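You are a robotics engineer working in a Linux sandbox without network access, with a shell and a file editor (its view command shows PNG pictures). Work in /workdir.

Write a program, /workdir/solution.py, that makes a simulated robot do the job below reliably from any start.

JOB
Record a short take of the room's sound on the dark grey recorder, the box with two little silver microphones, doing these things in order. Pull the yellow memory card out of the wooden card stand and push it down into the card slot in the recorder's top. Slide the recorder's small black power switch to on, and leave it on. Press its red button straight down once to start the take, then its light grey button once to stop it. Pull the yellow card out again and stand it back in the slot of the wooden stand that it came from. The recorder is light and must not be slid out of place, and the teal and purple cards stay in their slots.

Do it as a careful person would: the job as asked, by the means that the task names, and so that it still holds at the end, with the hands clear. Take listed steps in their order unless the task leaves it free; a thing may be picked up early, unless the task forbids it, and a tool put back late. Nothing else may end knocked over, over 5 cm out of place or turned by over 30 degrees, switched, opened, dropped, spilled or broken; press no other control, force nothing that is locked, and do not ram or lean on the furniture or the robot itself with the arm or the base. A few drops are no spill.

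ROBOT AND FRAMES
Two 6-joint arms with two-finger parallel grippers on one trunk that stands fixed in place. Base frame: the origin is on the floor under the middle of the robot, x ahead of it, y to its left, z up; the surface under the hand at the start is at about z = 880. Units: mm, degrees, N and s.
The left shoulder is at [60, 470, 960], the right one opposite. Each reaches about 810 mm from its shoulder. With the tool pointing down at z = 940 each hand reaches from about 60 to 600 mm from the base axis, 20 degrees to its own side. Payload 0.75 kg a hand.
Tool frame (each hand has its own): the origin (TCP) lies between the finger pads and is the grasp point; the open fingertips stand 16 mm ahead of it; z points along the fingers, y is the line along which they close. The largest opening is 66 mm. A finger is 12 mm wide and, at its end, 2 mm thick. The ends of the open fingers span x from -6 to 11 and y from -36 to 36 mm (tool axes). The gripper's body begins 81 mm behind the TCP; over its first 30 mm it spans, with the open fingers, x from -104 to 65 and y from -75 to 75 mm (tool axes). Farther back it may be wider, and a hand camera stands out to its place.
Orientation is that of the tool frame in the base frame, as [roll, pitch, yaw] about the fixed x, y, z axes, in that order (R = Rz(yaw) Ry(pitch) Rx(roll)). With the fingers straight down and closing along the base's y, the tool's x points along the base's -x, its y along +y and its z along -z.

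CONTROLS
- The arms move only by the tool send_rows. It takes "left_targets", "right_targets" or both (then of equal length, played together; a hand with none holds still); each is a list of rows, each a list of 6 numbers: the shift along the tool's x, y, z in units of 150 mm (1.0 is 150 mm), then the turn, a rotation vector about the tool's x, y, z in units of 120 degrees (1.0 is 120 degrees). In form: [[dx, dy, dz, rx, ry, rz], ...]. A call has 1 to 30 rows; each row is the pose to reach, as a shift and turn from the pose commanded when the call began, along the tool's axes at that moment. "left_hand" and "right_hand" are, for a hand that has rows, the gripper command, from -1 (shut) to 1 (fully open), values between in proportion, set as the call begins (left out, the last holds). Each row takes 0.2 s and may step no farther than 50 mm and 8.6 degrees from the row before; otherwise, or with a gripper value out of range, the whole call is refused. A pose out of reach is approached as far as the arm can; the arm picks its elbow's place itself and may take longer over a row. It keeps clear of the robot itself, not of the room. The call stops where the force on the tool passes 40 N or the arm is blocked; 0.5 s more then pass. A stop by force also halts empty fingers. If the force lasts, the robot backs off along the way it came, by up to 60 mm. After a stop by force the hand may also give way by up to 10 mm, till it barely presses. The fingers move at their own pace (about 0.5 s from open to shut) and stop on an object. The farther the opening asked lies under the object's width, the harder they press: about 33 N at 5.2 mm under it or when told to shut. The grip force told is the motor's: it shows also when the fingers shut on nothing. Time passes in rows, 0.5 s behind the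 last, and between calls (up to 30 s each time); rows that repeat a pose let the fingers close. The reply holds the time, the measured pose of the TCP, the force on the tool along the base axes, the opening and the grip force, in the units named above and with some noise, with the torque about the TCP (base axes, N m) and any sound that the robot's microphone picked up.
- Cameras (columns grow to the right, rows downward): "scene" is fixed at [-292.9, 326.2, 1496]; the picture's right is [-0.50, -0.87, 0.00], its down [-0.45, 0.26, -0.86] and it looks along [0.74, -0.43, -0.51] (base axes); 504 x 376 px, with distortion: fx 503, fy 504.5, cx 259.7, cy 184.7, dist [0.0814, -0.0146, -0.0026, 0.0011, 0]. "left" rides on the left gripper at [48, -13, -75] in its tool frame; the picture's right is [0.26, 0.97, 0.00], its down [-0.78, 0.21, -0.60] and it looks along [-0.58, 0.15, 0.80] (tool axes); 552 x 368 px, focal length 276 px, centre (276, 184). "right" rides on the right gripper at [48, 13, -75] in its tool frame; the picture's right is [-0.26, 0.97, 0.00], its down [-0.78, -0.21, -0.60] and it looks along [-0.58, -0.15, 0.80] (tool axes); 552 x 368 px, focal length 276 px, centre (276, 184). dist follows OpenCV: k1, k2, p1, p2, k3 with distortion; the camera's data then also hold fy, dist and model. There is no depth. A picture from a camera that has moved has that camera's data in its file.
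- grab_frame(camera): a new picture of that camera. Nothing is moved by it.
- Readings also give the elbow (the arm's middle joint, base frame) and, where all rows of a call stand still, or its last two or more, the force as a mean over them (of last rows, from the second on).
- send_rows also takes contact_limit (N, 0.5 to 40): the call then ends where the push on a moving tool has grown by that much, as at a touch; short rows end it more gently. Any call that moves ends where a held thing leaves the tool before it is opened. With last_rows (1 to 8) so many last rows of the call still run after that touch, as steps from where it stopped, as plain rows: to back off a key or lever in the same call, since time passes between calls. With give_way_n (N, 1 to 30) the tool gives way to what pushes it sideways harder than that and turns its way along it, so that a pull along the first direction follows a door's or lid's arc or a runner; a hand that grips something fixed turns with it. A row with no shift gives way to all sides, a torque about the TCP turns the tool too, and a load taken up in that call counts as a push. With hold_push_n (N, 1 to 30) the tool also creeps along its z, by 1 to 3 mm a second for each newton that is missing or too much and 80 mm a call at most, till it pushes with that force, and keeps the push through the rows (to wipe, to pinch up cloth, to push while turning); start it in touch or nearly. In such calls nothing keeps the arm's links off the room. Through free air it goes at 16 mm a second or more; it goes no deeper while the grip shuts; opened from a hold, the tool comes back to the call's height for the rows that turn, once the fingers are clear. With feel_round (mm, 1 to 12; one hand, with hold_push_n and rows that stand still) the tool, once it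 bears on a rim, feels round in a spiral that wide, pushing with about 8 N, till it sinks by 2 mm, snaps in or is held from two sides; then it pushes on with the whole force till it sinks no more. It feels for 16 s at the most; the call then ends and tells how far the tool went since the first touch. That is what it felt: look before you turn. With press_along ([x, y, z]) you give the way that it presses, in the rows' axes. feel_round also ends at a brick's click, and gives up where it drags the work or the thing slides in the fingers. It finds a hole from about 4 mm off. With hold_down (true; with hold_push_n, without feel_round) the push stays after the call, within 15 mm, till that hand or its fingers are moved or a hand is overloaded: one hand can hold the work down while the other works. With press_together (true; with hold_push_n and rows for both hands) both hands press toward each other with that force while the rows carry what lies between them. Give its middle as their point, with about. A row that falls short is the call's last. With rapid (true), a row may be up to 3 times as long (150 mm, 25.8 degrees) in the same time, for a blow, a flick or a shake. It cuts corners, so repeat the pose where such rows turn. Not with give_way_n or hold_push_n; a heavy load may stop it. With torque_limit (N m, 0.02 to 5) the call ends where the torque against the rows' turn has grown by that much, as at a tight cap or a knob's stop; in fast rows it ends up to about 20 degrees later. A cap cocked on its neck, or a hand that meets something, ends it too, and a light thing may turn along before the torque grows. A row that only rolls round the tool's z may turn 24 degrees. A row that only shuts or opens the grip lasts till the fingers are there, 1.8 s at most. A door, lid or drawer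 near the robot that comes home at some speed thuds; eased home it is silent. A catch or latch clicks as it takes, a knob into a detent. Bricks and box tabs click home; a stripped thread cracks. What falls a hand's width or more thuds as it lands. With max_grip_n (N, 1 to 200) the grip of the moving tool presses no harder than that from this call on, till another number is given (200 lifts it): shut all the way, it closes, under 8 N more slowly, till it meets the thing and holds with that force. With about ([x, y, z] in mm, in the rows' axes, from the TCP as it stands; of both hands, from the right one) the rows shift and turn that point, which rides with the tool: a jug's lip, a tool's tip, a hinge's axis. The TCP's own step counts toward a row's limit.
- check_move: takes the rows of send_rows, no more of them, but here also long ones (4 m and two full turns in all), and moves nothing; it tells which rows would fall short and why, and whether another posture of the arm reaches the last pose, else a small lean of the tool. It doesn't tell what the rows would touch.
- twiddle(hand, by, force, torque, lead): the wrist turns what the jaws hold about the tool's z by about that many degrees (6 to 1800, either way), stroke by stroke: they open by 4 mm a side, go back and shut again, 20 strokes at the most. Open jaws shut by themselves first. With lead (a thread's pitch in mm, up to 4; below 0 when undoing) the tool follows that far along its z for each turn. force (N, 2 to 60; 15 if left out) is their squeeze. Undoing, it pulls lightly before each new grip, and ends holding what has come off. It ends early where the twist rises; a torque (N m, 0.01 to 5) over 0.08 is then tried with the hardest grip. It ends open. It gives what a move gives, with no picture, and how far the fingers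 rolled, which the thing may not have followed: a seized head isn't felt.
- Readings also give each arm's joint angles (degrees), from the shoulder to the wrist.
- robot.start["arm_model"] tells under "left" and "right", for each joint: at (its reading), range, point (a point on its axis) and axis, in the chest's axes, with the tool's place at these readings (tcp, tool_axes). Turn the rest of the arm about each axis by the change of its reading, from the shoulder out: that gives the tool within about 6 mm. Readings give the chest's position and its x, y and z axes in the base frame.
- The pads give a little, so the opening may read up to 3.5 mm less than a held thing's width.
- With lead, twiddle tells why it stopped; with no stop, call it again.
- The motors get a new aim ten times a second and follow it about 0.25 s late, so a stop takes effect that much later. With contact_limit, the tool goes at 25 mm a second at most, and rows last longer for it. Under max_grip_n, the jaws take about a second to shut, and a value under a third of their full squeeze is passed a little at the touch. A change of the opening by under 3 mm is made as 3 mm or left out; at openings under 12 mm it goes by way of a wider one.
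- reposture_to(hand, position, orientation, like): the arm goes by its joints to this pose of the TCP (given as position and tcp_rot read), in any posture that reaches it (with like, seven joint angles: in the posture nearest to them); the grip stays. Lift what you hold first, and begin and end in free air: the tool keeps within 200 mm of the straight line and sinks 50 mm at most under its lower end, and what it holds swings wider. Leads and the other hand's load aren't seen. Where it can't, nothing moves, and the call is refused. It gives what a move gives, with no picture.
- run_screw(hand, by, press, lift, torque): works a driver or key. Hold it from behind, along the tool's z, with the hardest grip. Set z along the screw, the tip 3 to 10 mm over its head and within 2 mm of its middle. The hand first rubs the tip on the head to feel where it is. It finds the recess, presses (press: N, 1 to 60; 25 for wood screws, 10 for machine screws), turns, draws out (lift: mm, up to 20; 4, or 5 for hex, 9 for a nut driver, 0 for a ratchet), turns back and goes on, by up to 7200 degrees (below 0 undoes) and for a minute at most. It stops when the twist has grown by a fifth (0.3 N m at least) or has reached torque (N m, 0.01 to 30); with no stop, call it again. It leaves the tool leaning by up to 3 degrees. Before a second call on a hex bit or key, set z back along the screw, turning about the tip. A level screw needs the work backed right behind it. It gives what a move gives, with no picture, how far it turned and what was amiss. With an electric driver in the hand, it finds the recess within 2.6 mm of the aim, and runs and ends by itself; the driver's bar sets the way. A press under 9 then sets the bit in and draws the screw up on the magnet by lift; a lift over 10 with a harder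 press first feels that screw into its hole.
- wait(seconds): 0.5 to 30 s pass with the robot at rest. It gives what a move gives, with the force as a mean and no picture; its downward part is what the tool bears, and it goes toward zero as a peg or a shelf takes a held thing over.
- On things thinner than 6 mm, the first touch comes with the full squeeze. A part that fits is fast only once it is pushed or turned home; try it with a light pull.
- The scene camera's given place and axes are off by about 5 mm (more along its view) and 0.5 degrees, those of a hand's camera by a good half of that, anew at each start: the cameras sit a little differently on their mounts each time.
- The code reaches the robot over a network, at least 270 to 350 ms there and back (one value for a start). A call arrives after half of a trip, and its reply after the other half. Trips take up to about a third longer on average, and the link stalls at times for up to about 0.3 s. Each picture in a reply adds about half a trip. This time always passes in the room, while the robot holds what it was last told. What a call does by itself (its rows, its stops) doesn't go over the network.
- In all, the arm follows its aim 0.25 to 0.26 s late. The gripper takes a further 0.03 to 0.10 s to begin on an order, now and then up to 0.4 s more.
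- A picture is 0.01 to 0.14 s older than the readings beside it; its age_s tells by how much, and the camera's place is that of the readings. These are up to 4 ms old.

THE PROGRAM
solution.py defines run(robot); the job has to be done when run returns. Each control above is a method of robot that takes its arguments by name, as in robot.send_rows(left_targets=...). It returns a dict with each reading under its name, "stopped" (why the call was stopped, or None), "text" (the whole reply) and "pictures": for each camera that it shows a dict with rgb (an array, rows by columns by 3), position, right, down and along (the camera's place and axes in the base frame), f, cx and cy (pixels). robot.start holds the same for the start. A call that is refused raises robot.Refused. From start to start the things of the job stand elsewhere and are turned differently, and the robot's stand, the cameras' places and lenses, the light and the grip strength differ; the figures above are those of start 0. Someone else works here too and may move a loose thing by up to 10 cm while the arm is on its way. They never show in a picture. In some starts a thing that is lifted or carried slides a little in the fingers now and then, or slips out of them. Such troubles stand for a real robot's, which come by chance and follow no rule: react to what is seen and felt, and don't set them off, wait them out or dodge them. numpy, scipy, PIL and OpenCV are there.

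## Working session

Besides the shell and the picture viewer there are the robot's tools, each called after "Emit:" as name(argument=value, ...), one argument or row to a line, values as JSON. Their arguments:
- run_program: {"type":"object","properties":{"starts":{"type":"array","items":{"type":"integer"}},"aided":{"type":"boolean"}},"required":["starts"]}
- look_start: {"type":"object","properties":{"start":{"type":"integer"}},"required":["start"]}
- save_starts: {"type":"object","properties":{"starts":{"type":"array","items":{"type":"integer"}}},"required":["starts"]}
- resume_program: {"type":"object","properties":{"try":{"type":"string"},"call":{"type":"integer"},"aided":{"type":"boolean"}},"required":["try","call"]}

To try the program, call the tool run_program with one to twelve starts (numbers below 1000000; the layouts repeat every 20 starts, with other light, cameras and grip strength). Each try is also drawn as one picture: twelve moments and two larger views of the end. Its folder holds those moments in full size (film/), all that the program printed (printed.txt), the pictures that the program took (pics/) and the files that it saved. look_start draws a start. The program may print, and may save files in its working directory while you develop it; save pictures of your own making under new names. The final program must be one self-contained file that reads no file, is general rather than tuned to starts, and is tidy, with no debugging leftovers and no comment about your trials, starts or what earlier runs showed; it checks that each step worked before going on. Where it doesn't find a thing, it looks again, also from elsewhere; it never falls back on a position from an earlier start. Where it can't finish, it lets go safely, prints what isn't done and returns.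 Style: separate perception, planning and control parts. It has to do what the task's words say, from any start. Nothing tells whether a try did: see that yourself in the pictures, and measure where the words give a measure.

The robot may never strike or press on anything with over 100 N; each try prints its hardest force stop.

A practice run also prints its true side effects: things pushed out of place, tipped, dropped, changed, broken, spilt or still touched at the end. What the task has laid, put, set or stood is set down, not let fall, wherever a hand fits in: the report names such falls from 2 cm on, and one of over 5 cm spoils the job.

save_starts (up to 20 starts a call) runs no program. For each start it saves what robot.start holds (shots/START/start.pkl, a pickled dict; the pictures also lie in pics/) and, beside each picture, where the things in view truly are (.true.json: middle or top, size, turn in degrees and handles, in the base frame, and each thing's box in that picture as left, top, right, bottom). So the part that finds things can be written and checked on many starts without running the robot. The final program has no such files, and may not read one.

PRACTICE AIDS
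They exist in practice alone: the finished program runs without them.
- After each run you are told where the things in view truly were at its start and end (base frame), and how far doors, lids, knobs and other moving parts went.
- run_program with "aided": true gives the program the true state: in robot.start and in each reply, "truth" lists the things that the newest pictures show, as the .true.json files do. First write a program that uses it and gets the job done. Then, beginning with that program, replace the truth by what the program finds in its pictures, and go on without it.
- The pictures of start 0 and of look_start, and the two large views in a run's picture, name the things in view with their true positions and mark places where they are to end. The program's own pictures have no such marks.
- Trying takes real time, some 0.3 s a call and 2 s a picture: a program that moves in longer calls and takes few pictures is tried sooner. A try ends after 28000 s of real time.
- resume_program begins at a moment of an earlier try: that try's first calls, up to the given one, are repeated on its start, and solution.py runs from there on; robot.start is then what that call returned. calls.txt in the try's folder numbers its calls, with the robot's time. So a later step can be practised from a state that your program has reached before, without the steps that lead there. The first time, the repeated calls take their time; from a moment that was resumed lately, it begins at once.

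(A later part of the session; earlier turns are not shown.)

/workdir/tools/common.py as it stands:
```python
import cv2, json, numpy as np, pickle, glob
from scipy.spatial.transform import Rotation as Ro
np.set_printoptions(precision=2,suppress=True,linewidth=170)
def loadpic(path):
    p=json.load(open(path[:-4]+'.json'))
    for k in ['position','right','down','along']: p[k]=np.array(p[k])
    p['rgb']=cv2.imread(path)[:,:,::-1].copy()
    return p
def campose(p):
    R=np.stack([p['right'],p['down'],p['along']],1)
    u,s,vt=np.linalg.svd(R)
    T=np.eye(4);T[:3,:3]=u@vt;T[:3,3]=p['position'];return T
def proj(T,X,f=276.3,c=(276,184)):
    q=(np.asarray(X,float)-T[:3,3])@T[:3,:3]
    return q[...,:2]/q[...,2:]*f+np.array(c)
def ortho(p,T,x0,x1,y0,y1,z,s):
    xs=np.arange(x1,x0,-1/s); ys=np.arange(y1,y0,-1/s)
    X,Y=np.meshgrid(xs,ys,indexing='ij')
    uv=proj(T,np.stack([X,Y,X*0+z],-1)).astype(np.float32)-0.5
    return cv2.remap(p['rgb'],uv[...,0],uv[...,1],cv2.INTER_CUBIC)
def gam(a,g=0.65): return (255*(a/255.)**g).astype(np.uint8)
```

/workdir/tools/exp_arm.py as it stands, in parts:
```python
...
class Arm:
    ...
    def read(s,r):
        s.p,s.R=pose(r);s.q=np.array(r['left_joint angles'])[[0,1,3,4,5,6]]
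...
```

View /workdir/pics/a.png

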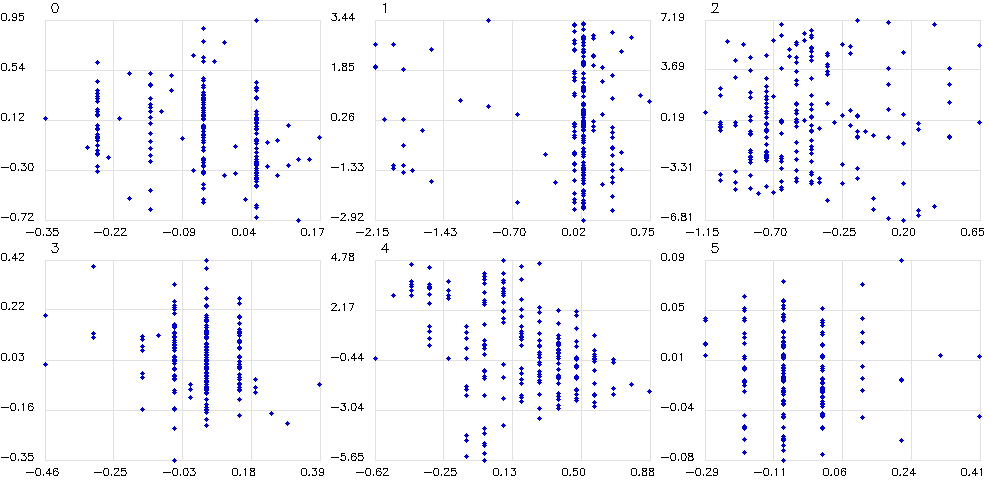

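```bash
cd /workdir; cat > src/a_head.py <<'E'
"""Record a short take on the field recorder, with the left arm and its hand camera.

Units are mm and degrees. Each thing has a frame of its own: the origin in the middle of its top,
x towards its back, y to its left, z up.
"""
import itertools

import cv2
import numpy as np
from scipy.ndimage import gaussian_filter1d, map_coordinates
from scipy.spatial.transform import Rotation

# ---------------------------------------------------------------------------- the things' shapes

TABLE_Z = 880.0
RECORDER_HEIGHT = 38.0
RECORDER_SLOT = np.array([25.0, -55.0, 0.0])
RED_BUTTON = np.array([-28.0, 55.0, 3.0])
GREY_BUTTON = np.array([-28.0, 10.0, 3.0])
BUTTON_SIZE = (18.0, 26.0)
SWITCH_OFF = np.array([-34.0, -60.0, 9.0])
SWITCH_TRAVEL = 12.0
STAND_SIZE = (45.0, 135.0, 18.0)
STAND_SLOTS = [np.array([0.0, y, 0.0]) for y in (45.0, 0.0, -45.0)]
SLOT_SIZE = (4.0, 26.0)
SLOT_DEPTH = 12.0
CARD_THICKNESS, CARD_WIDTH, CARD_HEIGHT = 2.0, 24.0, 32.0

FULL_OPENING = 66.0
FINGERTIP_Z = 16.0
FINGERTIP_X = (-1.86, 7.93)
UP = np.array([0.0, 0.0, 1.0])


class Failure(Exception):
    """A step can't be finished."""


# ---------------------------------------------------------------------------- geometry

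def turn(vector):
    """The rotation matrix of a rotation vector."""
    return Rotation.from_rotvec(np.asarray(vector, float), degrees=True).as_matrix()


def turn_vector(rotation):
    return Rotation.from_matrix(rotation).as_rotvec(degrees=True)


def frame(rotation, position):
    pose = np.eye(4)
    pose[:3, :3], pose[:3, 3] = rotation, position
    return pose


def upright_frame(place):
    """The pose of something that stands at place = (x, y, z, yaw)."""
    return frame(turn(UP * place[3]), place[:3])


def apply(pose, points):
    return np.asarray(points, float) @ pose[:3, :3].T + pose[:3, 3]


def nearest_rotation(columns):
    u, _, vt = np.linalg.svd(np.transpose(columns))
    return u @ vt


def unit(vectors):
    return vectors / np.linalg.norm(vectors, axis=-1, keepdims=True)


def tool_reading(reply):
    rotation = Rotation.from_euler("xyz", reply["left_tcp_rot"], degrees=True).as_matrix()
    return frame(rotation, reply["left_position"])


E
cat > src/b_see.py <<'E'
# ---------------------------------------------------------------------------- perception: pictures

GREY, RED, WOOD = range(3)
RIDGE, DARK_INSIDE, BRIGHT_INSIDE = 0, 1, -1


class Picture:
    """One camera picture with its lens and its pose as read."""

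    def __init__(self, data):
        self.rgb = np.asarray(data["rgb"], np.float32)
        self.height, self.width = self.rgb.shape[:2]
        self.pose = frame(nearest_rotation([data["right"], data["down"], data["along"]]), data["position"])
        self.focal = np.array([data["f"], data.get("fy", data["f"])])
        self.centre = np.array([data["cx"], data["cy"]]) - 0.5
        self.distortion = data.get("dist")
        self.clear = np.ones((self.height, self.width), np.uint8)
        self.channels = [self.rgb.mean(2), self.rgb[..., 0], self.rgb[..., 0] - self.rgb[..., 2]]

    def project(self, pose, points):
        """Array coordinates (column, row) of points, seen by this lens from a pose."""
        local = (np.asarray(points, float) - pose[:3, 3]) @ pose[:3, :3]
        plane = np.clip(local[..., :2] / np.maximum(local[..., 2:], 1.0), -20.0, 20.0)
        if self.distortion is not None:
            k1, k2, p1, p2, k3 = self.distortion
            x, y = plane[..., :1], plane[..., 1:]
            r2 = np.minimum(x * x + y * y, 1.2)
            skew = np.concatenate([2 * p1 * x * y + p2 * (r2 + 2 * x * x), p1 * (r2 + 2 * y * y) + 2 * p2 * x * y], -1)
            plane = plane * (1 + r2 * (k1 + r2 * (k2 + r2 * k3))) + skew
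        return plane * self.focal + self.centre

    def hide(self, pose, corners, margin=4):
        """Marks what a convex body in front of the camera covers."""
        hull = cv2.convexHull(np.round(self.project(pose, corners)).astype(np.int32))
        cv2.fillConvexPoly(self.clear, hull, 0)
        cv2.polylines(self.clear, [hull], True, 0, 2 * margin + 1)

    def shows(self, pixels):
        column, row = np.round(pixels[..., 0]).astype(int), np.round(pixels[..., 1]).astype(int)
        inside = (column > 3) & (column < self.width - 4) & (row > 3) & (row < self.height - 4)
        return inside & (self.clear[row * inside, column * inside] > 0)

    def sample(self, channel, pixels):
        return map_coordinates(self.channels[channel], [pixels[..., 1], pixels[..., 0]], order=1, mode="nearest")


class Edges:
    """Points along a thing's edges, each with its direction, outward side, polarity and channel."""

    def __init__(self):
        self.points, self.along, self.outward = np.zeros((3, 0, 3))
        self.polarity, self.channel = np.zeros((2, 0), int)

    def add_line(self, start, end, outward, polarity, channel=GREY, inset=1.5, spacing=2.5):
        start, end = np.asarray(start, float), np.asarray(end, float)
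        length = np.linalg.norm(end - start)
        count = max(2, int(length / spacing))
        along = np.tile((end - start) / length, (count, 1))
        self.points = np.vstack([self.points, start + along * np.linspace(inset, length - inset, count)[:, None]])
        self.along = np.vstack([self.along, along])
        self.outward = np.vstack([self.outward, np.tile(outward, (count, 1))])
        self.polarity = np.append(self.polarity, [polarity] * count)
        self.channel = np.append(self.channel, [channel] * count)

    def add_rectangle(self, centre, size, polarity, **options):
        for start, end, outward in rectangle_sides(centre, size):
            self.add_line(start, end, outward, polarity, **options)


def rectangle_sides(centre, size):
    """Start, end and outward direction of each side of a level rectangle."""
    half = np.array([size[0], size[1], 0.0]) / 2
    for outward in np.array([[1.0, 0, 0], [0, 1, 0], [-1, 0, 0], [0, -1, 0]]):
        middle, run = centre + outward * half, np.cross(UP, outward) * half
        yield middle - run, middle + run, outward


class EdgeSearch:
    """How much a picture looks like an edge, at steps across each edge point of a model."""

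    STEP = 0.25

    def __init__(self, picture, pose, edges, reach):
        self.pixels = picture.project(pose, edges.points)
        tangent = unit(picture.project(pose, edges.points + 0.1 * edges.along) - self.pixels + 1e-9)
        outward = picture.project(pose, edges.points + 0.1 * edges.outward) - self.pixels
        self.normal = tangent[:, ::-1] * [1, -1]
        self.normal *= np.where((self.normal * outward).sum(1) < 0, -1, 1)[:, None]
        steps = np.arange(-reach - 3, reach + 3.01, self.STEP)
        across = self.pixels[:, None] + self.normal[:, None] * steps[:, None]
        patch = across[:, :, None] + tangent[:, None, None] * np.arange(-2, 3)[:, None]
        profile = np.zeros(across.shape[:2])
        for channel in set(edges.channel):
            profile[edges.channel == channel] = picture.sample(channel, patch[edges.channel == channel]).mean(2)
        step = gaussian_filter1d(profile, 2.5, axis=1, order=1) * 4 * edges.polarity[:, None]
        ridge = gaussian_filter1d(profile, 3.2, axis=1, order=2) * -16
        strength = np.where((edges.polarity == RIDGE)[:, None], ridge, step) * picture.shows(across)
        self.offsets, self.strength = steps[12:-12], strength[:, 12:-12]
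        self.visible = picture.shows(self.pixels)

    def peaks(self, least=2.0):
        """The edge pixel of each point, and whether there is one."""
        rows = np.arange(len(self.pixels))
        best = self.strength.argmax(1)
        index = np.clip(best, 1, len(self.offsets) - 2)
        before, peak, after = (self.strength[rows, index + k] for k in (-1, 0, 1))
        fraction = 0.5 * (before - after) / (before - 2 * peak + after - 1e-9)
        found = (best == index) & (peak > least) & (np.minimum(before, after) > 0) & self.visible
        offset = self.offsets[index] + self.STEP * np.clip(fraction, -1, 1)
        return self.pixels + self.normal * offset[:, None], found


def fit_edges(picture, edges, camera_pose_of, prior, covariance, reaches, start=None, least=2.0):
    """Adjusts parameters till a model's edges lie on a picture's.

    camera_pose_of gives the camera's pose in the model's frame for some parameters. Returns the
    parameters, the information that the picture adds, and how many points fit and are in view.
    """
    state = np.array(prior if start is None else start, float)
    prior_weight = np.linalg.inv(covariance)
    for reach in reaches:
        search = EdgeSearch(picture, camera_pose_of(state), edges, reach)
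        pixels, found = search.peaks(least)

        def misfit(x):
            return ((picture.project(camera_pose_of(x), edges.points) - pixels) * search.normal).sum(1)[found]

        slope = np.stack([(misfit(state + 0.01 * e) - misfit(state)) / 0.01 for e in np.eye(len(state))], 1)
        for width in (reach / 2, reach / 4, reach / 6, reach / 6):
            error = misfit(state)
            weighted = slope.T / (1 + (error / width) ** 2)
            information = weighted @ slope
            state -= np.linalg.solve(information + prior_weight, weighted @ error + prior_weight @ (state - prior))
    return state, information, int((np.abs(misfit(state)) < 0.8).sum()), int(search.visible.sum())


# ---------------------------------------------------------------------------- perception: models

def recorder_edges():
    edges = Edges()
    edges.add_rectangle(np.zeros(3), (83.0, 140.0), RIDGE, inset=4.0)
    edges.add_rectangle(np.array([20.0, 25.0, 0.0]), (28.0, 94.0), DARK_INSIDE)
    edges.add_rectangle(RECORDER_SLOT, (3.85, 25.85), DARK_INSIDE, inset=1.2, spacing=1.5)
    edges.add_rectangle(GREY_BUTTON, BUTTON_SIZE, BRIGHT_INSIDE, inset=2.0)
    edges.add_rectangle(RED_BUTTON, BUTTON_SIZE, BRIGHT_INSIDE, channel=RED, inset=2.0)
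    return edges


def stand_edges(eye, empty_slot, rounding=2.0):
    """The stand's outline as seen from a point of its frame, and the rim of an empty slot."""
    edges = Edges()
    for start, end, outward in rectangle_sides(np.zeros(3), np.subtract(STAND_SIZE[:2], 2 * rounding)):
        side_in_view = (eye - start) @ outward > rounding
        axis = -UP * (STAND_SIZE[2] - rounding if side_in_view else rounding)
        sight = unit(np.cross(end - start, eye - start - axis))
        shift = axis + rounding * sight * np.sign(sight @ outward)
        edges.add_line(start + shift, end + shift, outward, BRIGHT_INSIDE, channel=WOOD, inset=4.0)
    if empty_slot is not None:
        edges.add_rectangle(empty_slot, SLOT_SIZE, DARK_INSIDE, inset=1.2, spacing=1.5)
    return edges


def finger_edges(opening):
    """The outline of both fingers in the tool frame."""
    edges = Edges()
    rear, front = FINGERTIP_X
    for side in (-1, 1):
        def at(x, outside, z):
            return [x, side * (opening / 2 + outside), z]

        edges.add_line(at(front, 2.27, 16), at(15.4, 17.5, -20), [1, 0, 0], DARK_INSIDE, inset=2.0, spacing=2.0)
        edges.add_line(at(rear, 0, 16), at(front, 0, 16), [0, -side, 0], DARK_INSIDE, inset=2.0, spacing=1.8)
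        edges.add_line(at(rear, 0, 16), at(-14.9, 3.7, -20), [0, -side, 0], DARK_INSIDE, inset=2.0, spacing=2.0)
    return edges


def finger_bodies(opening):
    """The corners of convex bodies that enclose the fingers, in the tool frame."""
    sections = [(16, FINGERTIP_X, (0, 2.3)), (-29, (-18.2, 17.3), (0, 21.3)), (-36, (-21, 21), (0, 28)),
                (-50, (-26, 22), (0, 30)), (-70, (-33, 22), (0, 26))]
    for side, pair in itertools.product((-1, 1), zip(sections, sections[1:])):
        yield [[x, side * (opening / 2 + y), z] for z, xs, ys in pair for x in xs for y in ys]


E
cat > tools/t_fing.py <<'E'
import sys; sys.path.insert(0,'tools')
from common import pickle,loadpic,gam
exec(open('src/a_head.py').read()+open('src/b_see.py').read())
np.set_printoptions(precision=2,suppress=True,linewidth=170)
g,V=pickle.load(open('tools/fing.pkl','rb'))
def calib(pic,M0):
    f=lambda x: frame(turn(x[3:])@M0[:3,:3],M0[:3,3]+x[:3])
    x,I,n,m=fit_edges(pic,finger_edges(66),f,np.zeros(6),np.diag([20,20,20,.4,.4,.4])**2,[25,12,6,3,2],least=6)
    return x,n,m,f(x)
for i in range(20):
    s=pickle.load(open(f'shots/{i}/start.pkl','rb'));pic=Picture(s['pictures']['left']);M0=np.linalg.inv(tool_reading(s))@pic.pose
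    x,n,m,M=calib(pic,M0)
    if i==0: MM=M
    print(i,M0[:3,3],s['pictures']['left']['f'],x,n,m,M[:3,3]-[48.4,-12.8,-75.4]-V[i,:3])
out=[]
for n,w in [('016',66),('019',16.7),('021',0),('024',0)]:
    pic=Picture(loadpic('runs/002_start0/pics/'+n+'_left.png'))
    for b in finger_bodies(w): pic.hide(MM,b)
    im=gam(pic.rgb,.5).copy();c,_=cv2.findContours(pic.clear,cv2.RETR_LIST,cv2.CHAIN_APPROX_NONE);cv2.drawContours(im,c,-1,(0,255,0));out.append(im)
cv2.imwrite('pics/a.png',np.vstack([np.hstack(out[:2]),np.hstack(out[2:])])[:,:,::-1])
E
python tools/t_fing.py
```

```text
0 [ 48.89 -13.41 -75.32] 276.3 [ 1.87  0.5  -1.03 -0.01  0.05 -0.16] 63 86 [-0.   -0.15 -0.12]
1 [ 49.19 -12.31 -75.35] 276.3 [-0.62  0.74 -4.58 -0.06  0.02  0.01] 30 86 [-0.8   0.49 -8.82]
2 [ 47.86 -11.94 -75.23] 276.3 [-1.93 -2.65  2.39 -0.09 -0.19 -0.14] 75 86 [0.08 0.03 0.04]
3 [ 48.96 -12.74 -75.69] 276.3 [-6.17 -1.14  7.89 -0.06 -0.1  -0.15] 57 86 [ 0.28  0.94 -0.12]
4 [ 47.84 -11.66 -75.47] 276.3 [  5.67  -1.88 -15.29  -0.09   0.     0.39] 40 86 [  3.64   1.77 -11.37]
5 [ 48.9  -12.77 -75.54] 276.3 [-2.64  1.61  5.59 -0.08 -0.08 -0.04] 65 86 [-0.05  0.27 -0.19]
6 [ 48.64 -12.58 -75.38] 276.3 [-3.39  0.09  5.   -0.1  -0.01  0.01] 59 86 [ 0.15  0.36 -0.03]
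7 [ 48.27 -11.62 -75.54] 276.3 [  0.71  -0.2  -10.07  -0.28   0.12   0.57] 50 86 [ 0.09 -0.12  0.07]
8 [ 48.94 -13.19 -75.45] 276.3 [ 1.57 -0.49  1.03 -0.12 -0.02  0.13] 65 86 [ 0.04 -0.04 -0.02]
9 [ 48.3  -11.5  -75.61] 276.3 [-4.01 -0.82  4.11  0.05 -0.1  -0.18] 59 86 [-0.07  0.15 -0.15]
10 [ 49.44 -13.29 -75.77] 276.3 [ 2.02  1.19 -3.44 -0.09 -0.02 -0.16] 80 86 [0.12 0.23 0.02]
11 [ 48.3  -13.52 -75.59] 276.3 [ 4.27  0.8  -0.    0.02  0.13 -0.2 ] 75 86 [ 0.17  0.18 -0.01]
12 [ 47.76 -13.61 -75.26] 276.3 [ 3.67 -0.26 -4.73  0.08  0.01 -0.31] 69 86 [ 0.07  0.44 -0.17]
13 [ 48.6  -11.86 -75.05] 276.3 [-3.   -1.58  0.28 -0.13  0.21  0.07] 73 86 [ 0.29 -0.04  0.14]
14 [ 48.33 -13.38 -74.98] 276.3 [ 2.48  3.62 -0.04 -0.04 -0.14 -0.08] 66 86 [-0.1   0.36 -0.22]
15 [ 47.96 -13.7  -75.56] 276.3 [ 2.33 -0.3  -7.37 -0.04 -0.06  0.01] 79 86 [ 0.01 -0.02 -0.05]
16 [ 47.37 -12.02 -75.55] 276.3 [  4.5    3.32 -19.84  -0.03  -0.04   0.14] 31 86 [ -4.88  -0.48 -15.18]
17 [ 47.13 -12.39 -75.16] 276.3 [-0.85 -0.92 -2.42 -0.16 -0.2  -0.03] 74 86 [-0.04  0.37 -0.17]
18 [ 48.7  -13.52 -75.41] 276.3 [-4.26  2.51  2.54 -0.06 -0.17 -0.28] 73 86 [ 0.02  0.33 -0.12]
19 [ 48.79 -13.64 -75.54] 276.3 [-2.93  1.25  6.36 -0.13  0.24  0.16] 74 86 [0.19 0.08 0.01]
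```

View /workdir/pics/a.png

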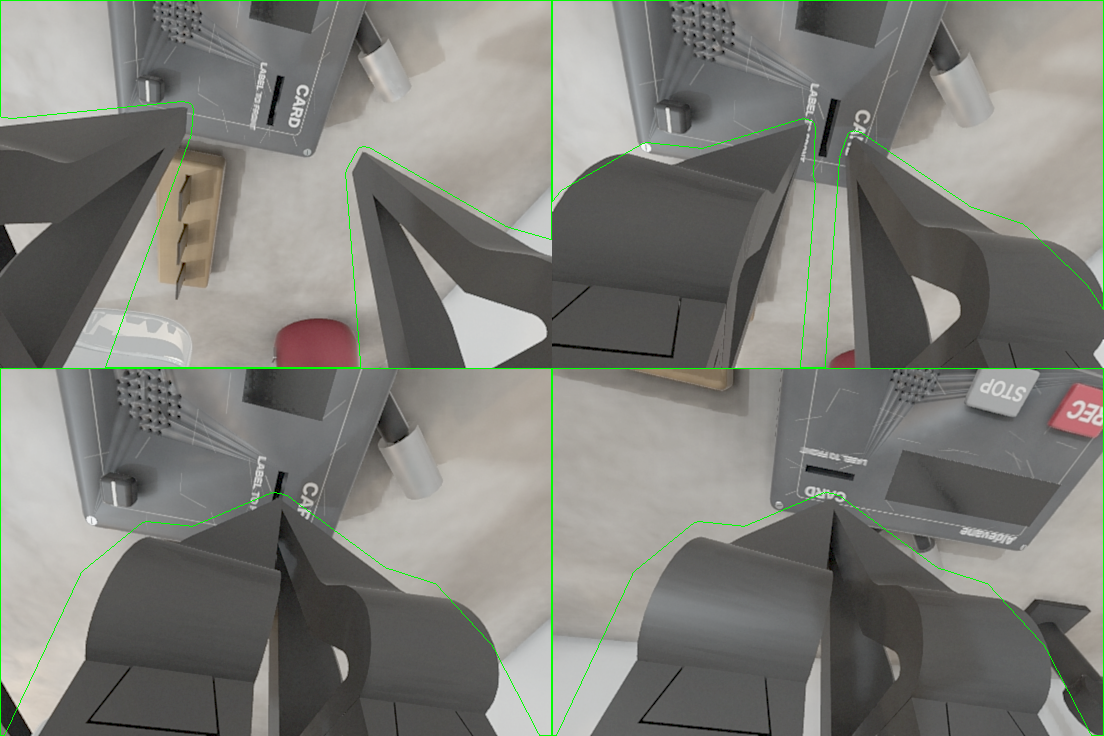

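```bash
cd /workdir; cat > tools/t2.py <<'E'
import sys; sys.path.insert(0,'tools')
from common import pickle,loadpic,gam
exec(open('src/a_head.py').read()+open('src/b_see.py').read())
np.set_printoptions(precision=2,suppress=True,linewidth=170)
L,m,s=pickle.load(open('runs/003_start0/log.pkl','rb'))
for x in L:
    if 'pic' in x:
        M=np.linalg.inv(tool_reading(x['r']))@Picture(x['pic']).pose; print(M[:3,3],turn_vector(M[:3,:3]),x['r']['left_opening'])
s=pickle.load(open(f'shots/0/start.pkl','rb'));M=np.linalg.inv(tool_reading(s))@Picture(s['pictures']['left']).pose;print('start',M[:3,3],turn_vector(M[:3,:3]))
g,V=pickle.load(open('tools/fing.pkl','rb'))
import time;t=time.time()
for i in range(20):
    s=pickle.load(open(f'shots/{i}/start.pkl','rb'));pic=Picture(s['pictures']['left']);M0=np.linalg.inv(tool_reading(s))@pic.pose
    f=lambda x: frame(turn(x[3:])@M0[:3,:3],M0[:3,3]+x[:3]);E=finger_edges(66)
    x,I,n,m=max((fit_edges(pic,E,f,np.zeros(6),np.diag([20,20,20,.4,.4,.4])**2,[12,6,3,2],start=[a,b,c,0,0,0],least=6) for a in (-5,0,5) for b in (-2,2) for c in (-6,0,6)),key=lambda r:r[2])
    print(i,turn_vector(M0[:3,:3]),x,n,m,f(x)[:3,3]-[48.4,-12.8,-75.4]-V[i,:3])
print(time.time()-t)
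E
python tools/t2.py | awk 'NR%3==0 || NR>25'
```

```text
[ 48.77 -12.24 -75.55] [-31.11 -23.94  72.37] 66.0
[ 48.73 -11.79 -75.14] [-31.17 -23.97  72.36] 66.0
[ 48.69 -12.31 -75.39] [-31.15 -23.88  72.31] 66.0
[ 48.44 -11.78 -75.3 ] [-31.11 -23.94  72.35] 66.0
[ 48.73 -12.07 -75.72] [-31.1  -23.93  72.36] 66.0
[ 48.66 -12.28 -75.19] [-31.17 -23.89  72.34] 66.0
[ 48.92 -12.22 -75.44] [-31.25 -23.91  72.4 ] 66.0
[ 48.82 -12.07 -75.18] [-31.19 -23.94  72.37] 66.0
0 [-31.15 -23.96  72.34] [ 1.87  0.5  -1.03 -0.01  0.05 -0.16] 63 86 [-0.   -0.15 -0.12]
1 [-31.14 -23.98  72.53] [ 0.44  0.68  4.2  -0.06  0.2  -0.24] 62 86 [ 0.26  0.43 -0.05]
2 [-31.18 -24.05  72.58] [-1.93 -2.65  2.39 -0.09 -0.19 -0.14] 75 86 [0.08 0.03 0.04]
3 [-31.18 -23.96  72.45] [-6.15 -1.12  7.92 -0.06 -0.11 -0.13] 58 86 [ 0.3   0.95 -0.1 ]
4 [-31.18 -23.98  72.35] [ 2.07 -3.61 -4.02  0.04 -0.07 -0.11] 53 86 [ 0.04  0.04 -0.1 ]
5 [-31.17 -23.93  72.52] [-2.6   1.62  5.62 -0.08 -0.1  -0.04] 72 86 [-0.01  0.27 -0.17]
6 [-31.06 -24.02  72.4 ] [-3.39  0.09  5.   -0.1  -0.01  0.01] 59 86 [ 0.15  0.36 -0.03]
7 [-31.15 -23.99  72.4 ] [-2.22 -2.   -0.99 -0.09 -0.02 -0.08] 57 86 [-2.84 -1.92  9.16]
8 [-31.33 -23.88  72.43] [ 1.57 -0.49  1.03 -0.12 -0.02  0.13] 65 86 [ 0.04 -0.04 -0.02]
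9 [-31.17 -24.01  72.5 ] [-4.01 -0.79  4.09  0.07 -0.09 -0.17] 60 86 [-0.07  0.17 -0.17]
10 [-31.05 -23.95  72.4 ] [ 2.02  1.19 -3.44 -0.09 -0.02 -0.16] 80 86 [0.12 0.23 0.02]
11 [-31.28 -23.99  72.35] [ 4.27  0.8  -0.    0.02  0.13 -0.2 ] 75 86 [ 0.17  0.18 -0.01]
12 [-31.2  -23.97  72.48] [ 3.67 -0.26 -4.72  0.08  0.01 -0.31] 71 86 [ 0.07  0.43 -0.16]
13 [-31.2  -24.11  72.49] [-3.   -1.58  0.28 -0.13  0.21  0.07] 73 86 [ 0.29 -0.04  0.14]
14 [-31.05 -23.98  72.3 ] [ 2.48  3.62 -0.04 -0.04 -0.14 -0.08] 66 86 [-0.1   0.36 -0.22]
15 [-31.06 -24.04  72.44] [ 2.33 -0.3  -7.37 -0.04 -0.06  0.01] 79 86 [ 0.01 -0.02 -0.05]
16 [-31.24 -24.    72.43] [-1.11  0.34  0.63  0.12 -0.16 -0.12] 51 86 [-10.49  -3.45   5.28]
17 [-31.12 -23.97  72.44] [-0.85 -0.92 -2.42 -0.16 -0.2  -0.03] 74 86 [-0.04  0.37 -0.17]
18 [-31.15 -24.    72.49] [-4.26  2.51  2.54 -0.06 -0.17 -0.28] 73 86 [ 0.02  0.33 -0.12]
19 [-31.29 -24.08  72.37] [-2.93  1.25  6.36 -0.13  0.24  0.16] 74 86 [0.19 0.08 0.01]
2.6058051586151123
```

```bash
cd /workdir; cat > tools/t2.py <<'E'
import sys; sys.path.insert(0,'tools')
from common import pickle,loadpic,gam
exec(open('src/a_head.py').read()+open('src/b_see.py').read())
out=[]
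for i in (7,16,0,3):
    s=pickle.load(open(f'shots/{i}/start.pkl','rb'));pic=Picture(s['pictures']['left']);M0=np.linalg.inv(tool_reading(s))@pic.pose
    f=lambda x: frame(turn(x[3:])@M0[:3,:3],M0[:3,3]+x[:3]);E=finger_edges(66)
    x,I,n,m=max((fit_edges(pic,E,f,np.zeros(6),np.diag([20,20,20,.4,.4,.4])**2,[12,6,3,2],start=[a,b,c,0,0,0],least=6) for a in (-5,0,5) for b in (-2,2) for c in (-6,0,6)),key=lambda r:r[2])
    S=EdgeSearch(pic,f(x),E,2);px,ok=S.peaks(6);e=((px-S.pixels)*S.normal).sum(1)
    im=cv2.resize(gam(pic.rgb,.6),None,fx=1.5,fy=1.5,interpolation=cv2.INTER_CUBIC)
    for p,o,d in zip(S.pixels,ok,e): cv2.circle(im,tuple(np.round((p+.5)*1.5-.5).astype(int)),1,(0,255,0) if o and abs(d)<.8 else (255,255,0) if o else (255,0,0),-1)
    out.append(im[100:])
cv2.imwrite('pics/a.png',np.vstack([np.hstack(out[:2]),np.hstack(out[2:])])[:,:,::-1])
E
python tools/t2.py
```

```text
(no output)
```

View /workdir/pics/a.png

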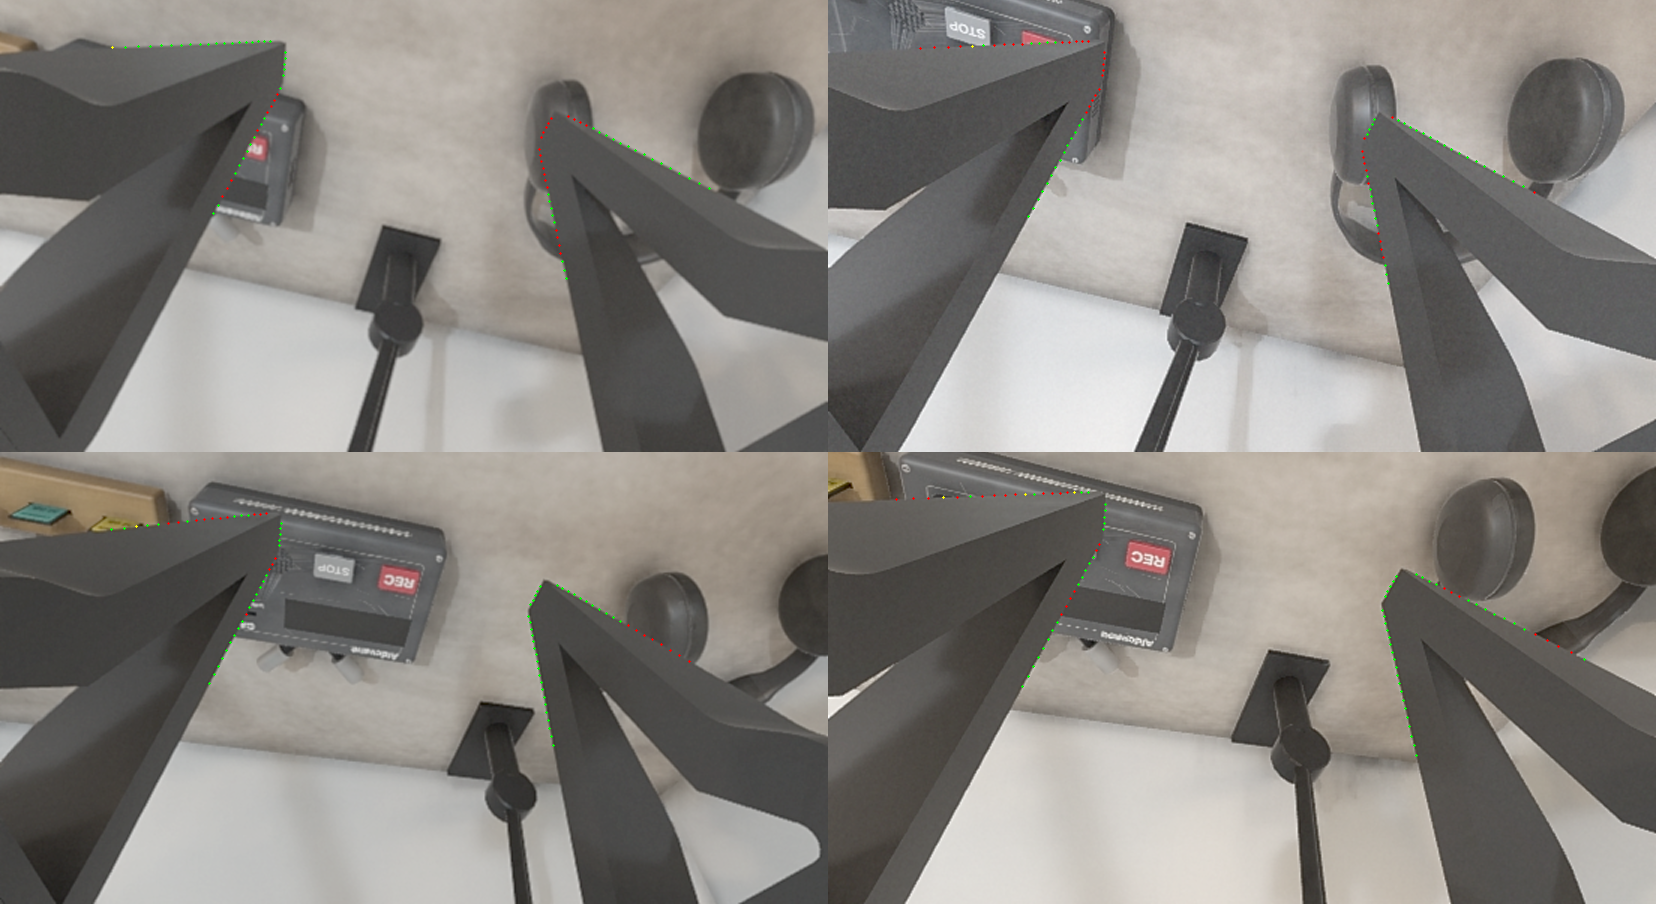

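```bash
cd /workdir; sed -i 's/(-36, (-21, 21), (0, 28)),/(-36, (-21, 21), (0, 29)),/; s/(-50, (-26, 22), (0, 30)), (-70, (-33, 22), (0, 26))/(-50, (-26, 24), (0, 32)), (-70, (-33, 22), (0, 27))/' src/b_see.py
cat > src/c_track.py <<'E'
# ---------------------------------------------------------------------------- perception: tracking

class Thing:
    """A tracked thing: where its (x, y, z, yaw) lies in the tracker's state, and its height."""

    def __init__(self, name, first, height):
        self.name, self.part, self.top = name, slice(first, first + 4), TABLE_Z + height
        self.indices = np.r_[0:3, first:first + 4]


RECORDER = Thing("recorder", 3, RECORDER_HEIGHT)
STAND = Thing("card stand", 7, STAND_SIZE[2])


class Tracker:
    """Keeps the things' places relative to the hand, from the hand camera's pictures.

    The TCP's position is taken as read. Its true orientation is the read one, turned by a small
    rotation that is estimated together with the places, in one Kalman filter.
    """

    def __init__(self, start):
        self.last_reading = tool_reading(start)
        self.given_mount = np.linalg.inv(self.last_reading) @ Picture(start["pictures"]["left"]).pose
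        self.mount, self.mount_quality, self.backdrop = self.given_mount, 0.0, None
        self.state = np.zeros(11)
        self.covariance = np.diag(np.r_[4.0, 4.0, 4.0, np.full(8, 50.0)] ** 2)
        self.empty_slot = None

    def true_pose(self, reading, error=None):
        return frame(turn(self.state[:3] if error is None else error) @ reading[:3, :3], reading[:3, 3])

    def reading_for(self, pose):
        return self.true_pose(pose, -self.state[:3])

    def pose(self, thing):
        return upright_frame(self.state[thing.part])

    def calibrate(self, data):
        """Finds the camera's true place on the hand from the outline of the open fingers."""
        if self.mount_quality > 0.92:
            return
        self.backdrop = data["rgb"] if self.backdrop is None else np.maximum(self.backdrop, data["rgb"])
        picture, edges = Picture({**data, "rgb": self.backdrop}), finger_edges(FULL_OPENING)

        def mount_of(x):
            return frame(turn(x[3:]) @ self.given_mount[:3, :3], self.given_mount[:3, 3] + x[:3])

        spread = np.diag([20, 20, 20, 0.4, 0.4, 0.4]) ** 2
        starts = itertools.product((-5, 0, 5), (-2, 2), (-6, 0, 6), [0], [0], [0])
        fits = [fit_edges(picture, edges, mount_of, np.zeros(6), spread, (12, 6, 3, 2), s, least=6.0) for s in starts]
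        offset, _, fitting, seen = max(fits, key=lambda fit: fit[2])
        if fitting / seen > self.mount_quality:
            self.mount, self.mount_quality = mount_of(offset), fitting / seen

    def take(self, data, reading, opening):
        """Prepares a new hand picture, and lets the estimates age with the way travelled."""
        if opening > FULL_OPENING - 0.5:
            self.calibrate(data)
        picture = Picture(data)
        picture.reading = reading
        for body in finger_bodies(opening):
            picture.hide(self.mount, body)
        step = np.linalg.inv(self.last_reading) @ reading
        way = np.linalg.norm(step[:3, 3]) + 3 * np.linalg.norm(turn_vector(step[:3, :3]))
        drift = [0.5 + 0.012 * way] * 3 + [0.2]
        self.covariance += np.diag(np.r_[[0.1 + 0.003 * way] * 3, drift, drift] ** 2)
        self.last_reading = reading
        return picture

    def camera_pose(self, picture):
        return self.true_pose(picture.reading) @ self.mount

    def doubt(self, thing, shift, yaw):
        """Allows for a thing having been nudged."""
        self.covariance[thing.part, thing.part] += np.diag([shift, shift, 0.3, yaw]) ** 2

    def place(self, thing, place):
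        """Starts afresh from a rough place."""
        self.state[thing.part] = place
        self.covariance[thing.part, :] = self.covariance[:, thing.part] = 0.0
        self.covariance[thing.part, thing.part] = np.diag([25.0, 25.0, 6.0, 10.0]) ** 2

    def edges(self, thing, picture):
        if thing is RECORDER:
            return recorder_edges()
        eye = apply(np.linalg.inv(self.pose(STAND)), self.camera_pose(picture)[:3, 3])
        return stand_edges(eye, self.empty_slot)

    def refine(self, thing, picture, reaches=(8, 5, 3, 2)):
        """Fits a thing near its expected place; tells whether it was there."""
        def camera_pose_of(x):
            return np.linalg.inv(upright_frame(x[3:])) @ self.true_pose(picture.reading, x[:3]) @ self.mount

        block = np.ix_(thing.indices, thing.indices)
        prior, covariance, edges = self.state[thing.indices], self.covariance[block], self.edges(thing, picture)
        for shift in [(0, 0), (3, 0), (-3, 0), (0, 3), (0, -3)]:
            start = prior + np.r_[0, 0, 0, shift, 0, 0]
            fitted, information, fitting, seen = fit_edges(picture, edges, camera_pose_of, prior, covariance, reaches, start)
            self.quality = (fitting, seen)
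            if fitting >= 30 and fitting >= 0.6 * seen:
                self.state += self.covariance[:, thing.indices] @ np.linalg.solve(covariance, fitted - prior)
                weight = np.linalg.inv(self.covariance)
                weight[block] += information
                self.covariance = np.linalg.inv(weight)
                return True
        return False


E
cat > src/e_plan.py <<'E'
# ---------------------------------------------------------------------------- planning

class ArmModel:
    """The left arm's kinematics. Of the seven joint readings, six belong to moving joints."""

    MOVING = [0, 1, 3, 4, 5, 6]

    def __init__(self, start):
        model = start["arm_model"]["left"]
        chest = frame(nearest_rotation(start["chest axes"]), start["chest position"])
        self.zero = np.array(model["at"])[self.MOVING]
        self.limits = np.array(model["range"])[self.MOVING].T
        self.pivots = apply(chest, model["point"])[self.MOVING]
        self.axes = unit(np.array(model["axis"]))[self.MOVING] @ chest[:3, :3].T
        self.tool = chest @ frame(nearest_rotation(model["tool_axes"]), model["tcp"])

    def forward(self, joints, point=(0.0, 0.0, 0.0)):
        """The tool's pose, and the Jacobian (mm and degrees per degree) of a point of the tool."""
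        carried, axes, pivots = np.eye(4), [], []
        for axis, pivot, rotation in zip(self.axes, self.pivots, turn(self.axes * (joints - self.zero)[:, None])):
            axes.append(carried[:3, :3] @ axis)
            pivots.append(apply(carried, pivot))
            carried = carried @ frame(rotation, pivot - rotation @ pivot)
        pose = carried @ self.tool
        return pose, np.vstack([np.radians(np.cross(axes, apply(pose, point) - pivots)).T, np.transpose(axes)])

    def solve(self, target, joints):
        """The joint angles for a pose, found from nearby ones; None if it is out of reach."""
        joints = np.array(joints, float)
        for _ in range(60):
            pose, jacobian = self.forward(joints)
            error = np.r_[target[:3, 3] - pose[:3, 3], turn_vector(target[:3, :3] @ pose[:3, :3].T)]
            if np.abs(error).max() < 1e-3:
                return joints if np.all((joints > self.limits[0] + 2) & (joints < self.limits[1] - 2)) else None
            step = np.linalg.lstsq(jacobian, error, rcond=None)[0]
            joints += step * min(1.0, 10.0 / np.abs(step).max())
        return None


def hand_over(point, lean, tool_point):
    """The tool's pose in a thing's frame, with a point of the tool at a point of the thing.

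    The fingers close along the thing's x and point down, leaning by `lean` so that the wrist is
    on the thing's left; the camera is on the other side of the fingers.
    """
    rotation = np.array([[0.0, -1, 0], [-1, 0, 0], [0, 0, -1]]) @ turn([0, lean, 0])
    return frame(rotation, point - rotation @ tool_point)


def straight_path(start, end, step, turn_step=5.0):
    """Poses along the straight way from one pose to another, without the first."""
    shift, rotation = end[:3, 3] - start[:3, 3], turn_vector(end[:3, :3] @ start[:3, :3].T)
    count = int(max(np.linalg.norm(shift) / step, np.linalg.norm(rotation) / turn_step)) + 1
    return [frame(turn(rotation * k) @ start[:3, :3], start[:3, 3] + shift * k) for k in np.arange(1, count + 1) / count]


E
cat > src/f_arm.py <<'E'
# ---------------------------------------------------------------------------- control

WAIST, SHOULDER, ELBOW, FOREARM, WRIST, ROLL = range(6)


class Arm:
    """Drives the left arm so that its readings, not its commands, arrive.

    A joint only follows once its aim leads it by the friction's worth (`PLAY`) beyond the sag
    under its load (`offset`). The aim is kept in joint angles, and both are added to it.
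    """

    PLAY = np.array([0.12, 1.05, 0.3, 0.08, 0.1, 0.08])

    def __init__(self, robot):
        self.robot, self.model = robot, ArmModel(robot.start)
        self.read(robot.start)
        self.aim, self.offset = self.joints.copy(), np.zeros(6)

    def read(self, reply):
        self.reply, self.reading, self.opening = reply, tool_reading(reply), reply["left_opening"]
        told = np.array(reply["left_joint angles"])[ArmModel.MOVING]
        if not hasattr(self, "joints"):
            self.bias = self.reading[:3, 3] - self.model.forward(told)[0][:3, 3]
        exact = self.solve(self.reading, told)
        self.joints = told if exact is None else exact

    def solve(self, reading, near=None):
        return self.model.solve(frame(reading[:3, :3], reading[:3, 3] - self.bias), self.joints if near is None else near)

    def send(self, aims, **options):
        """Plays a list of joint aims."""
        for first in range(0, len(aims), 30):
            back = np.linalg.inv(self.model.forward(self.aim)[0])
            steps = [back @ self.model.forward(aim)[0] for aim in aims[first:first + 30]]
            rows = [[*(step[:3, 3] / 150.0), *(turn_vector(step[:3, :3]) / 120.0)] for step in steps]
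            self.read(self.robot.send_rows(left_targets=np.array(rows).tolist(), **options))
            self.aim = np.array(aims[first:first + 30][-1])
            if self.reply["stopped"]:
                self.aim = self.joints + self.offset
                return False
        return True

    def learn_offset(self, before, direction):
        moved = np.abs(self.joints - before) > 0.15
        sliding = moved & (np.abs(direction) > 0.9)
        slack = self.aim - self.joints - self.offset
        self.offset += slack - np.where(sliding, np.sign(direction) * self.PLAY, np.clip(slack, -1.2 * self.PLAY, 1.2 * self.PLAY))

    def move(self, reading, step=20.0, **options):
        """Goes straight through free air till the tool reads about so."""
        before, joints, aims = self.joints, self.joints, []
        direction = np.clip((self.aim - self.joints - self.offset) / self.PLAY, -1, 1)
        for pose in straight_path(self.reading, reading, step):
            following = self.solve(pose, joints)
            if following is None:
                raise Failure("a pose is out of the arm's reach")
            direction = np.clip(direction + (following - joints) / 0.04, -1, 1)
            if not aims:
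                aims.append(joints + self.offset + 0.9 * direction * self.PLAY)
            joints = following
            aims.append(joints + self.offset + direction * self.PLAY)
        if not self.send(aims, **options):
            raise Failure(f"the arm was stopped ({self.reply['stopped']})")
        self.learn_offset(before, direction)

    def nudge(self, shift, point):
        """Shifts a point of the tool by a few mm while the shoulder, the stickiest joint, rests."""
        jacobian, active = self.model.forward(self.joints, point)[1][:3], [WAIST, ELBOW, WRIST]
        change = np.zeros(6)
        change[active] = np.linalg.solve(jacobian[:, active], shift)
        direction = np.sign(change) * (np.abs(change) * np.linalg.norm(jacobian, axis=0) > [0.25, 1, 0.8, 1, 0.2, 1])
        before = self.joints
        aim = np.where(direction != 0, self.joints + change + self.offset + direction * self.PLAY, self.aim)
        aim[SHOULDER] = self.joints[SHOULDER] + self.offset[SHOULDER] + 0.6 * self.PLAY[SHOULDER]
        self.send([aim])
        self.learn_offset(before, direction)

    def grip(self, opening, rows=2, **options):
        self.send([self.aim] * rows, left_hand=2 * opening / FULL_OPENING - 1, **options)


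E
cat > src/z_dev.py <<'E'
# ---- dev
import pickle as _pk
class _Log:
    def __init__(s,r): s._r=r; s.start=r.start; s.calls=[]; s.notes=[]
    def __getattr__(s,n):
        f=getattr(s._r,n)
        def g(**k):
            r=f(**k); s.calls.append((n,k,{a:b for a,b in r.items() if a not in('pictures',)},{c:{a:b for a,b in p.items()} for c,p in r.get('pictures',{}).items()})); return r
        return g
_run=run
def run(robot):
    global LOG
    L=LOG=_Log(robot); L.Refused=robot.Refused
    np.set_printoptions(precision=1,suppress=True,linewidth=170)
    try: _run(L)
    finally: _pk.dump((robot.start,L.calls,L.notes),open('log.pkl','wb'))
def note(*a): LOG.notes.append((len(LOG.calls),)+a)
E
cat > tools/exp1.py <<'E'
TIP=np.array([3.0,0,16])
def run(robot):
    A=Arm(robot);K=Tracker(robot.start);T={t['name']:t for t in robot.start['truth']}
    K.take(robot.start['pictures']['left'],A.reading,66)
    K.place(RECORDER,[*(np.array(T["recorder's card slot"]['top'])[:2]-[25,-55]),918,0])
    K.place(STAND,[*(np.array(T["memory card"]['centre'])[:2]-[0,45]),898,0])
    lean=30
    def goal(th,p,tp=TIP): return K.pose(th)@hand_over(np.array(p,float),lean,tp)
    def go(th,p,**k): A.move(K.reading_for(goal(th,p)),**k)
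    def where(th,tp=TIP): return apply(np.linalg.inv(K.pose(th))@K.true_pose(A.reading),tp)
    def look(*ths):
        P=K.take(robot.grab_frame(camera='left')['pictures']['left'],A.reading,A.opening)
        for th in ths:
            a=where(th);ok=K.refine(th,P);print(len(LOG.calls),th.name[:4],ok,K.quality,'E',K.state[:3],'at',where(th),'d',where(th)-a,'yaw %.1f'%K.state[th.part][3])
        note('look',K.state.copy(),K.mount.copy(),A.reading.copy(),A.opening)
    def settle(th,p,tp,tol,n=8):
        for i in range(n):
            e=np.array(p)-where(th,tp)
            if np.all(abs(e)<tol): break
            A.nudge(K.pose(th)[:3,:3]@e,tp)
        print('settled',i,e)
    def shoulder(d,n=1):
        a=A.aim.copy();a[1]+=d;A.send([A.aim+(a-A.aim)*k/n for k in range(1,n+1)])
    go(RECORDER,[-40,20,90]);look(RECORDER);go(RECORDER,[0,-10,70]);look(RECORDER)
    go(STAND,[-60,30,70]);look(STAND);go(STAND,[0,47,55]);look(STAND,RECORDER);print('mq',K.mount_quality)
    go(STAND,[0,47,32],left_hand=-0.3);look(STAND);settle(STAND,[0,47,30],TIP,[.8,1,3])
    go(STAND,[0,47,9],step=6);look(STAND);settle(STAND,[0,47,8],TIP,[.5,1,1.2]);look(STAND)
    card=np.linalg.inv(K.true_pose(A.reading))@K.pose(STAND)@frame(np.eye(3),[0,45,20]);note('card',card)
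    A.grip(0,4);print('grip',A.opening,A.reply['left_gripper_force']);look(STAND)
    go(STAND,where(STAND)+[0,0,25],step=5);look(STAND);go(STAND,[0,47,65]);look(STAND)
    go(STAND,[-70,60,65]);look(STAND)
    foot=apply(card,[0,0,-32]);foot[1]=0
    def go2(p,**k): A.move(K.reading_for(goal(RECORDER,RECORDER_SLOT+p,foot)),**k)
    go2([0,40,35]);look(RECORDER);go2([0,0,15]);look(RECORDER);go2([0,0,5],step=5);look(RECORDER)
    settle(RECORDER,RECORDER_SLOT+[0,0,4],foot,[.3,.4,1.5]);look(RECORDER);settle(RECORDER,RECORDER_SLOT+[0,0,4],foot,[.3,.4,1.5])
    shoulder(.4)
    for i in range(12):
        shoulder(.35);print(where(RECORDER,foot)-RECORDER_SLOT,A.reply['left_wrist_force'],np.round((A.aim-A.joints-A.offset)*10),[l for l in A.reply['text'].split('\n') if 'sound' in l or 'hear' in l])
        if i in(2,6,11): look(RECORDER)
    shoulder(-2,3);A.grip(30,3);look(RECORDER);go(RECORDER,where(RECORDER)+[0,0,35]);look(RECORDER);A.grip(66);go(RECORDER,[-50,-30,60]);look(RECORDER)
E
cat > tools/build.sh <<'E'
#!/bin/bash
# build.sh final | dev | exp FILE
cd /workdir
case $1 in
 final) cat src/[a-y]_*.py > solution.py;;
 dev) cat src/[a-y]_*.py src/z_*.py > solution.py;;
 exp) cat src/[a-y]_*.py $2 src/z_dev.py > solution.py;;
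esac
python -m py_compile solution.py && wc -l solution.py
E
chmod +x tools/build.sh; tools/build.sh exp tools/exp1.py
```

```text
566 solution.py
```

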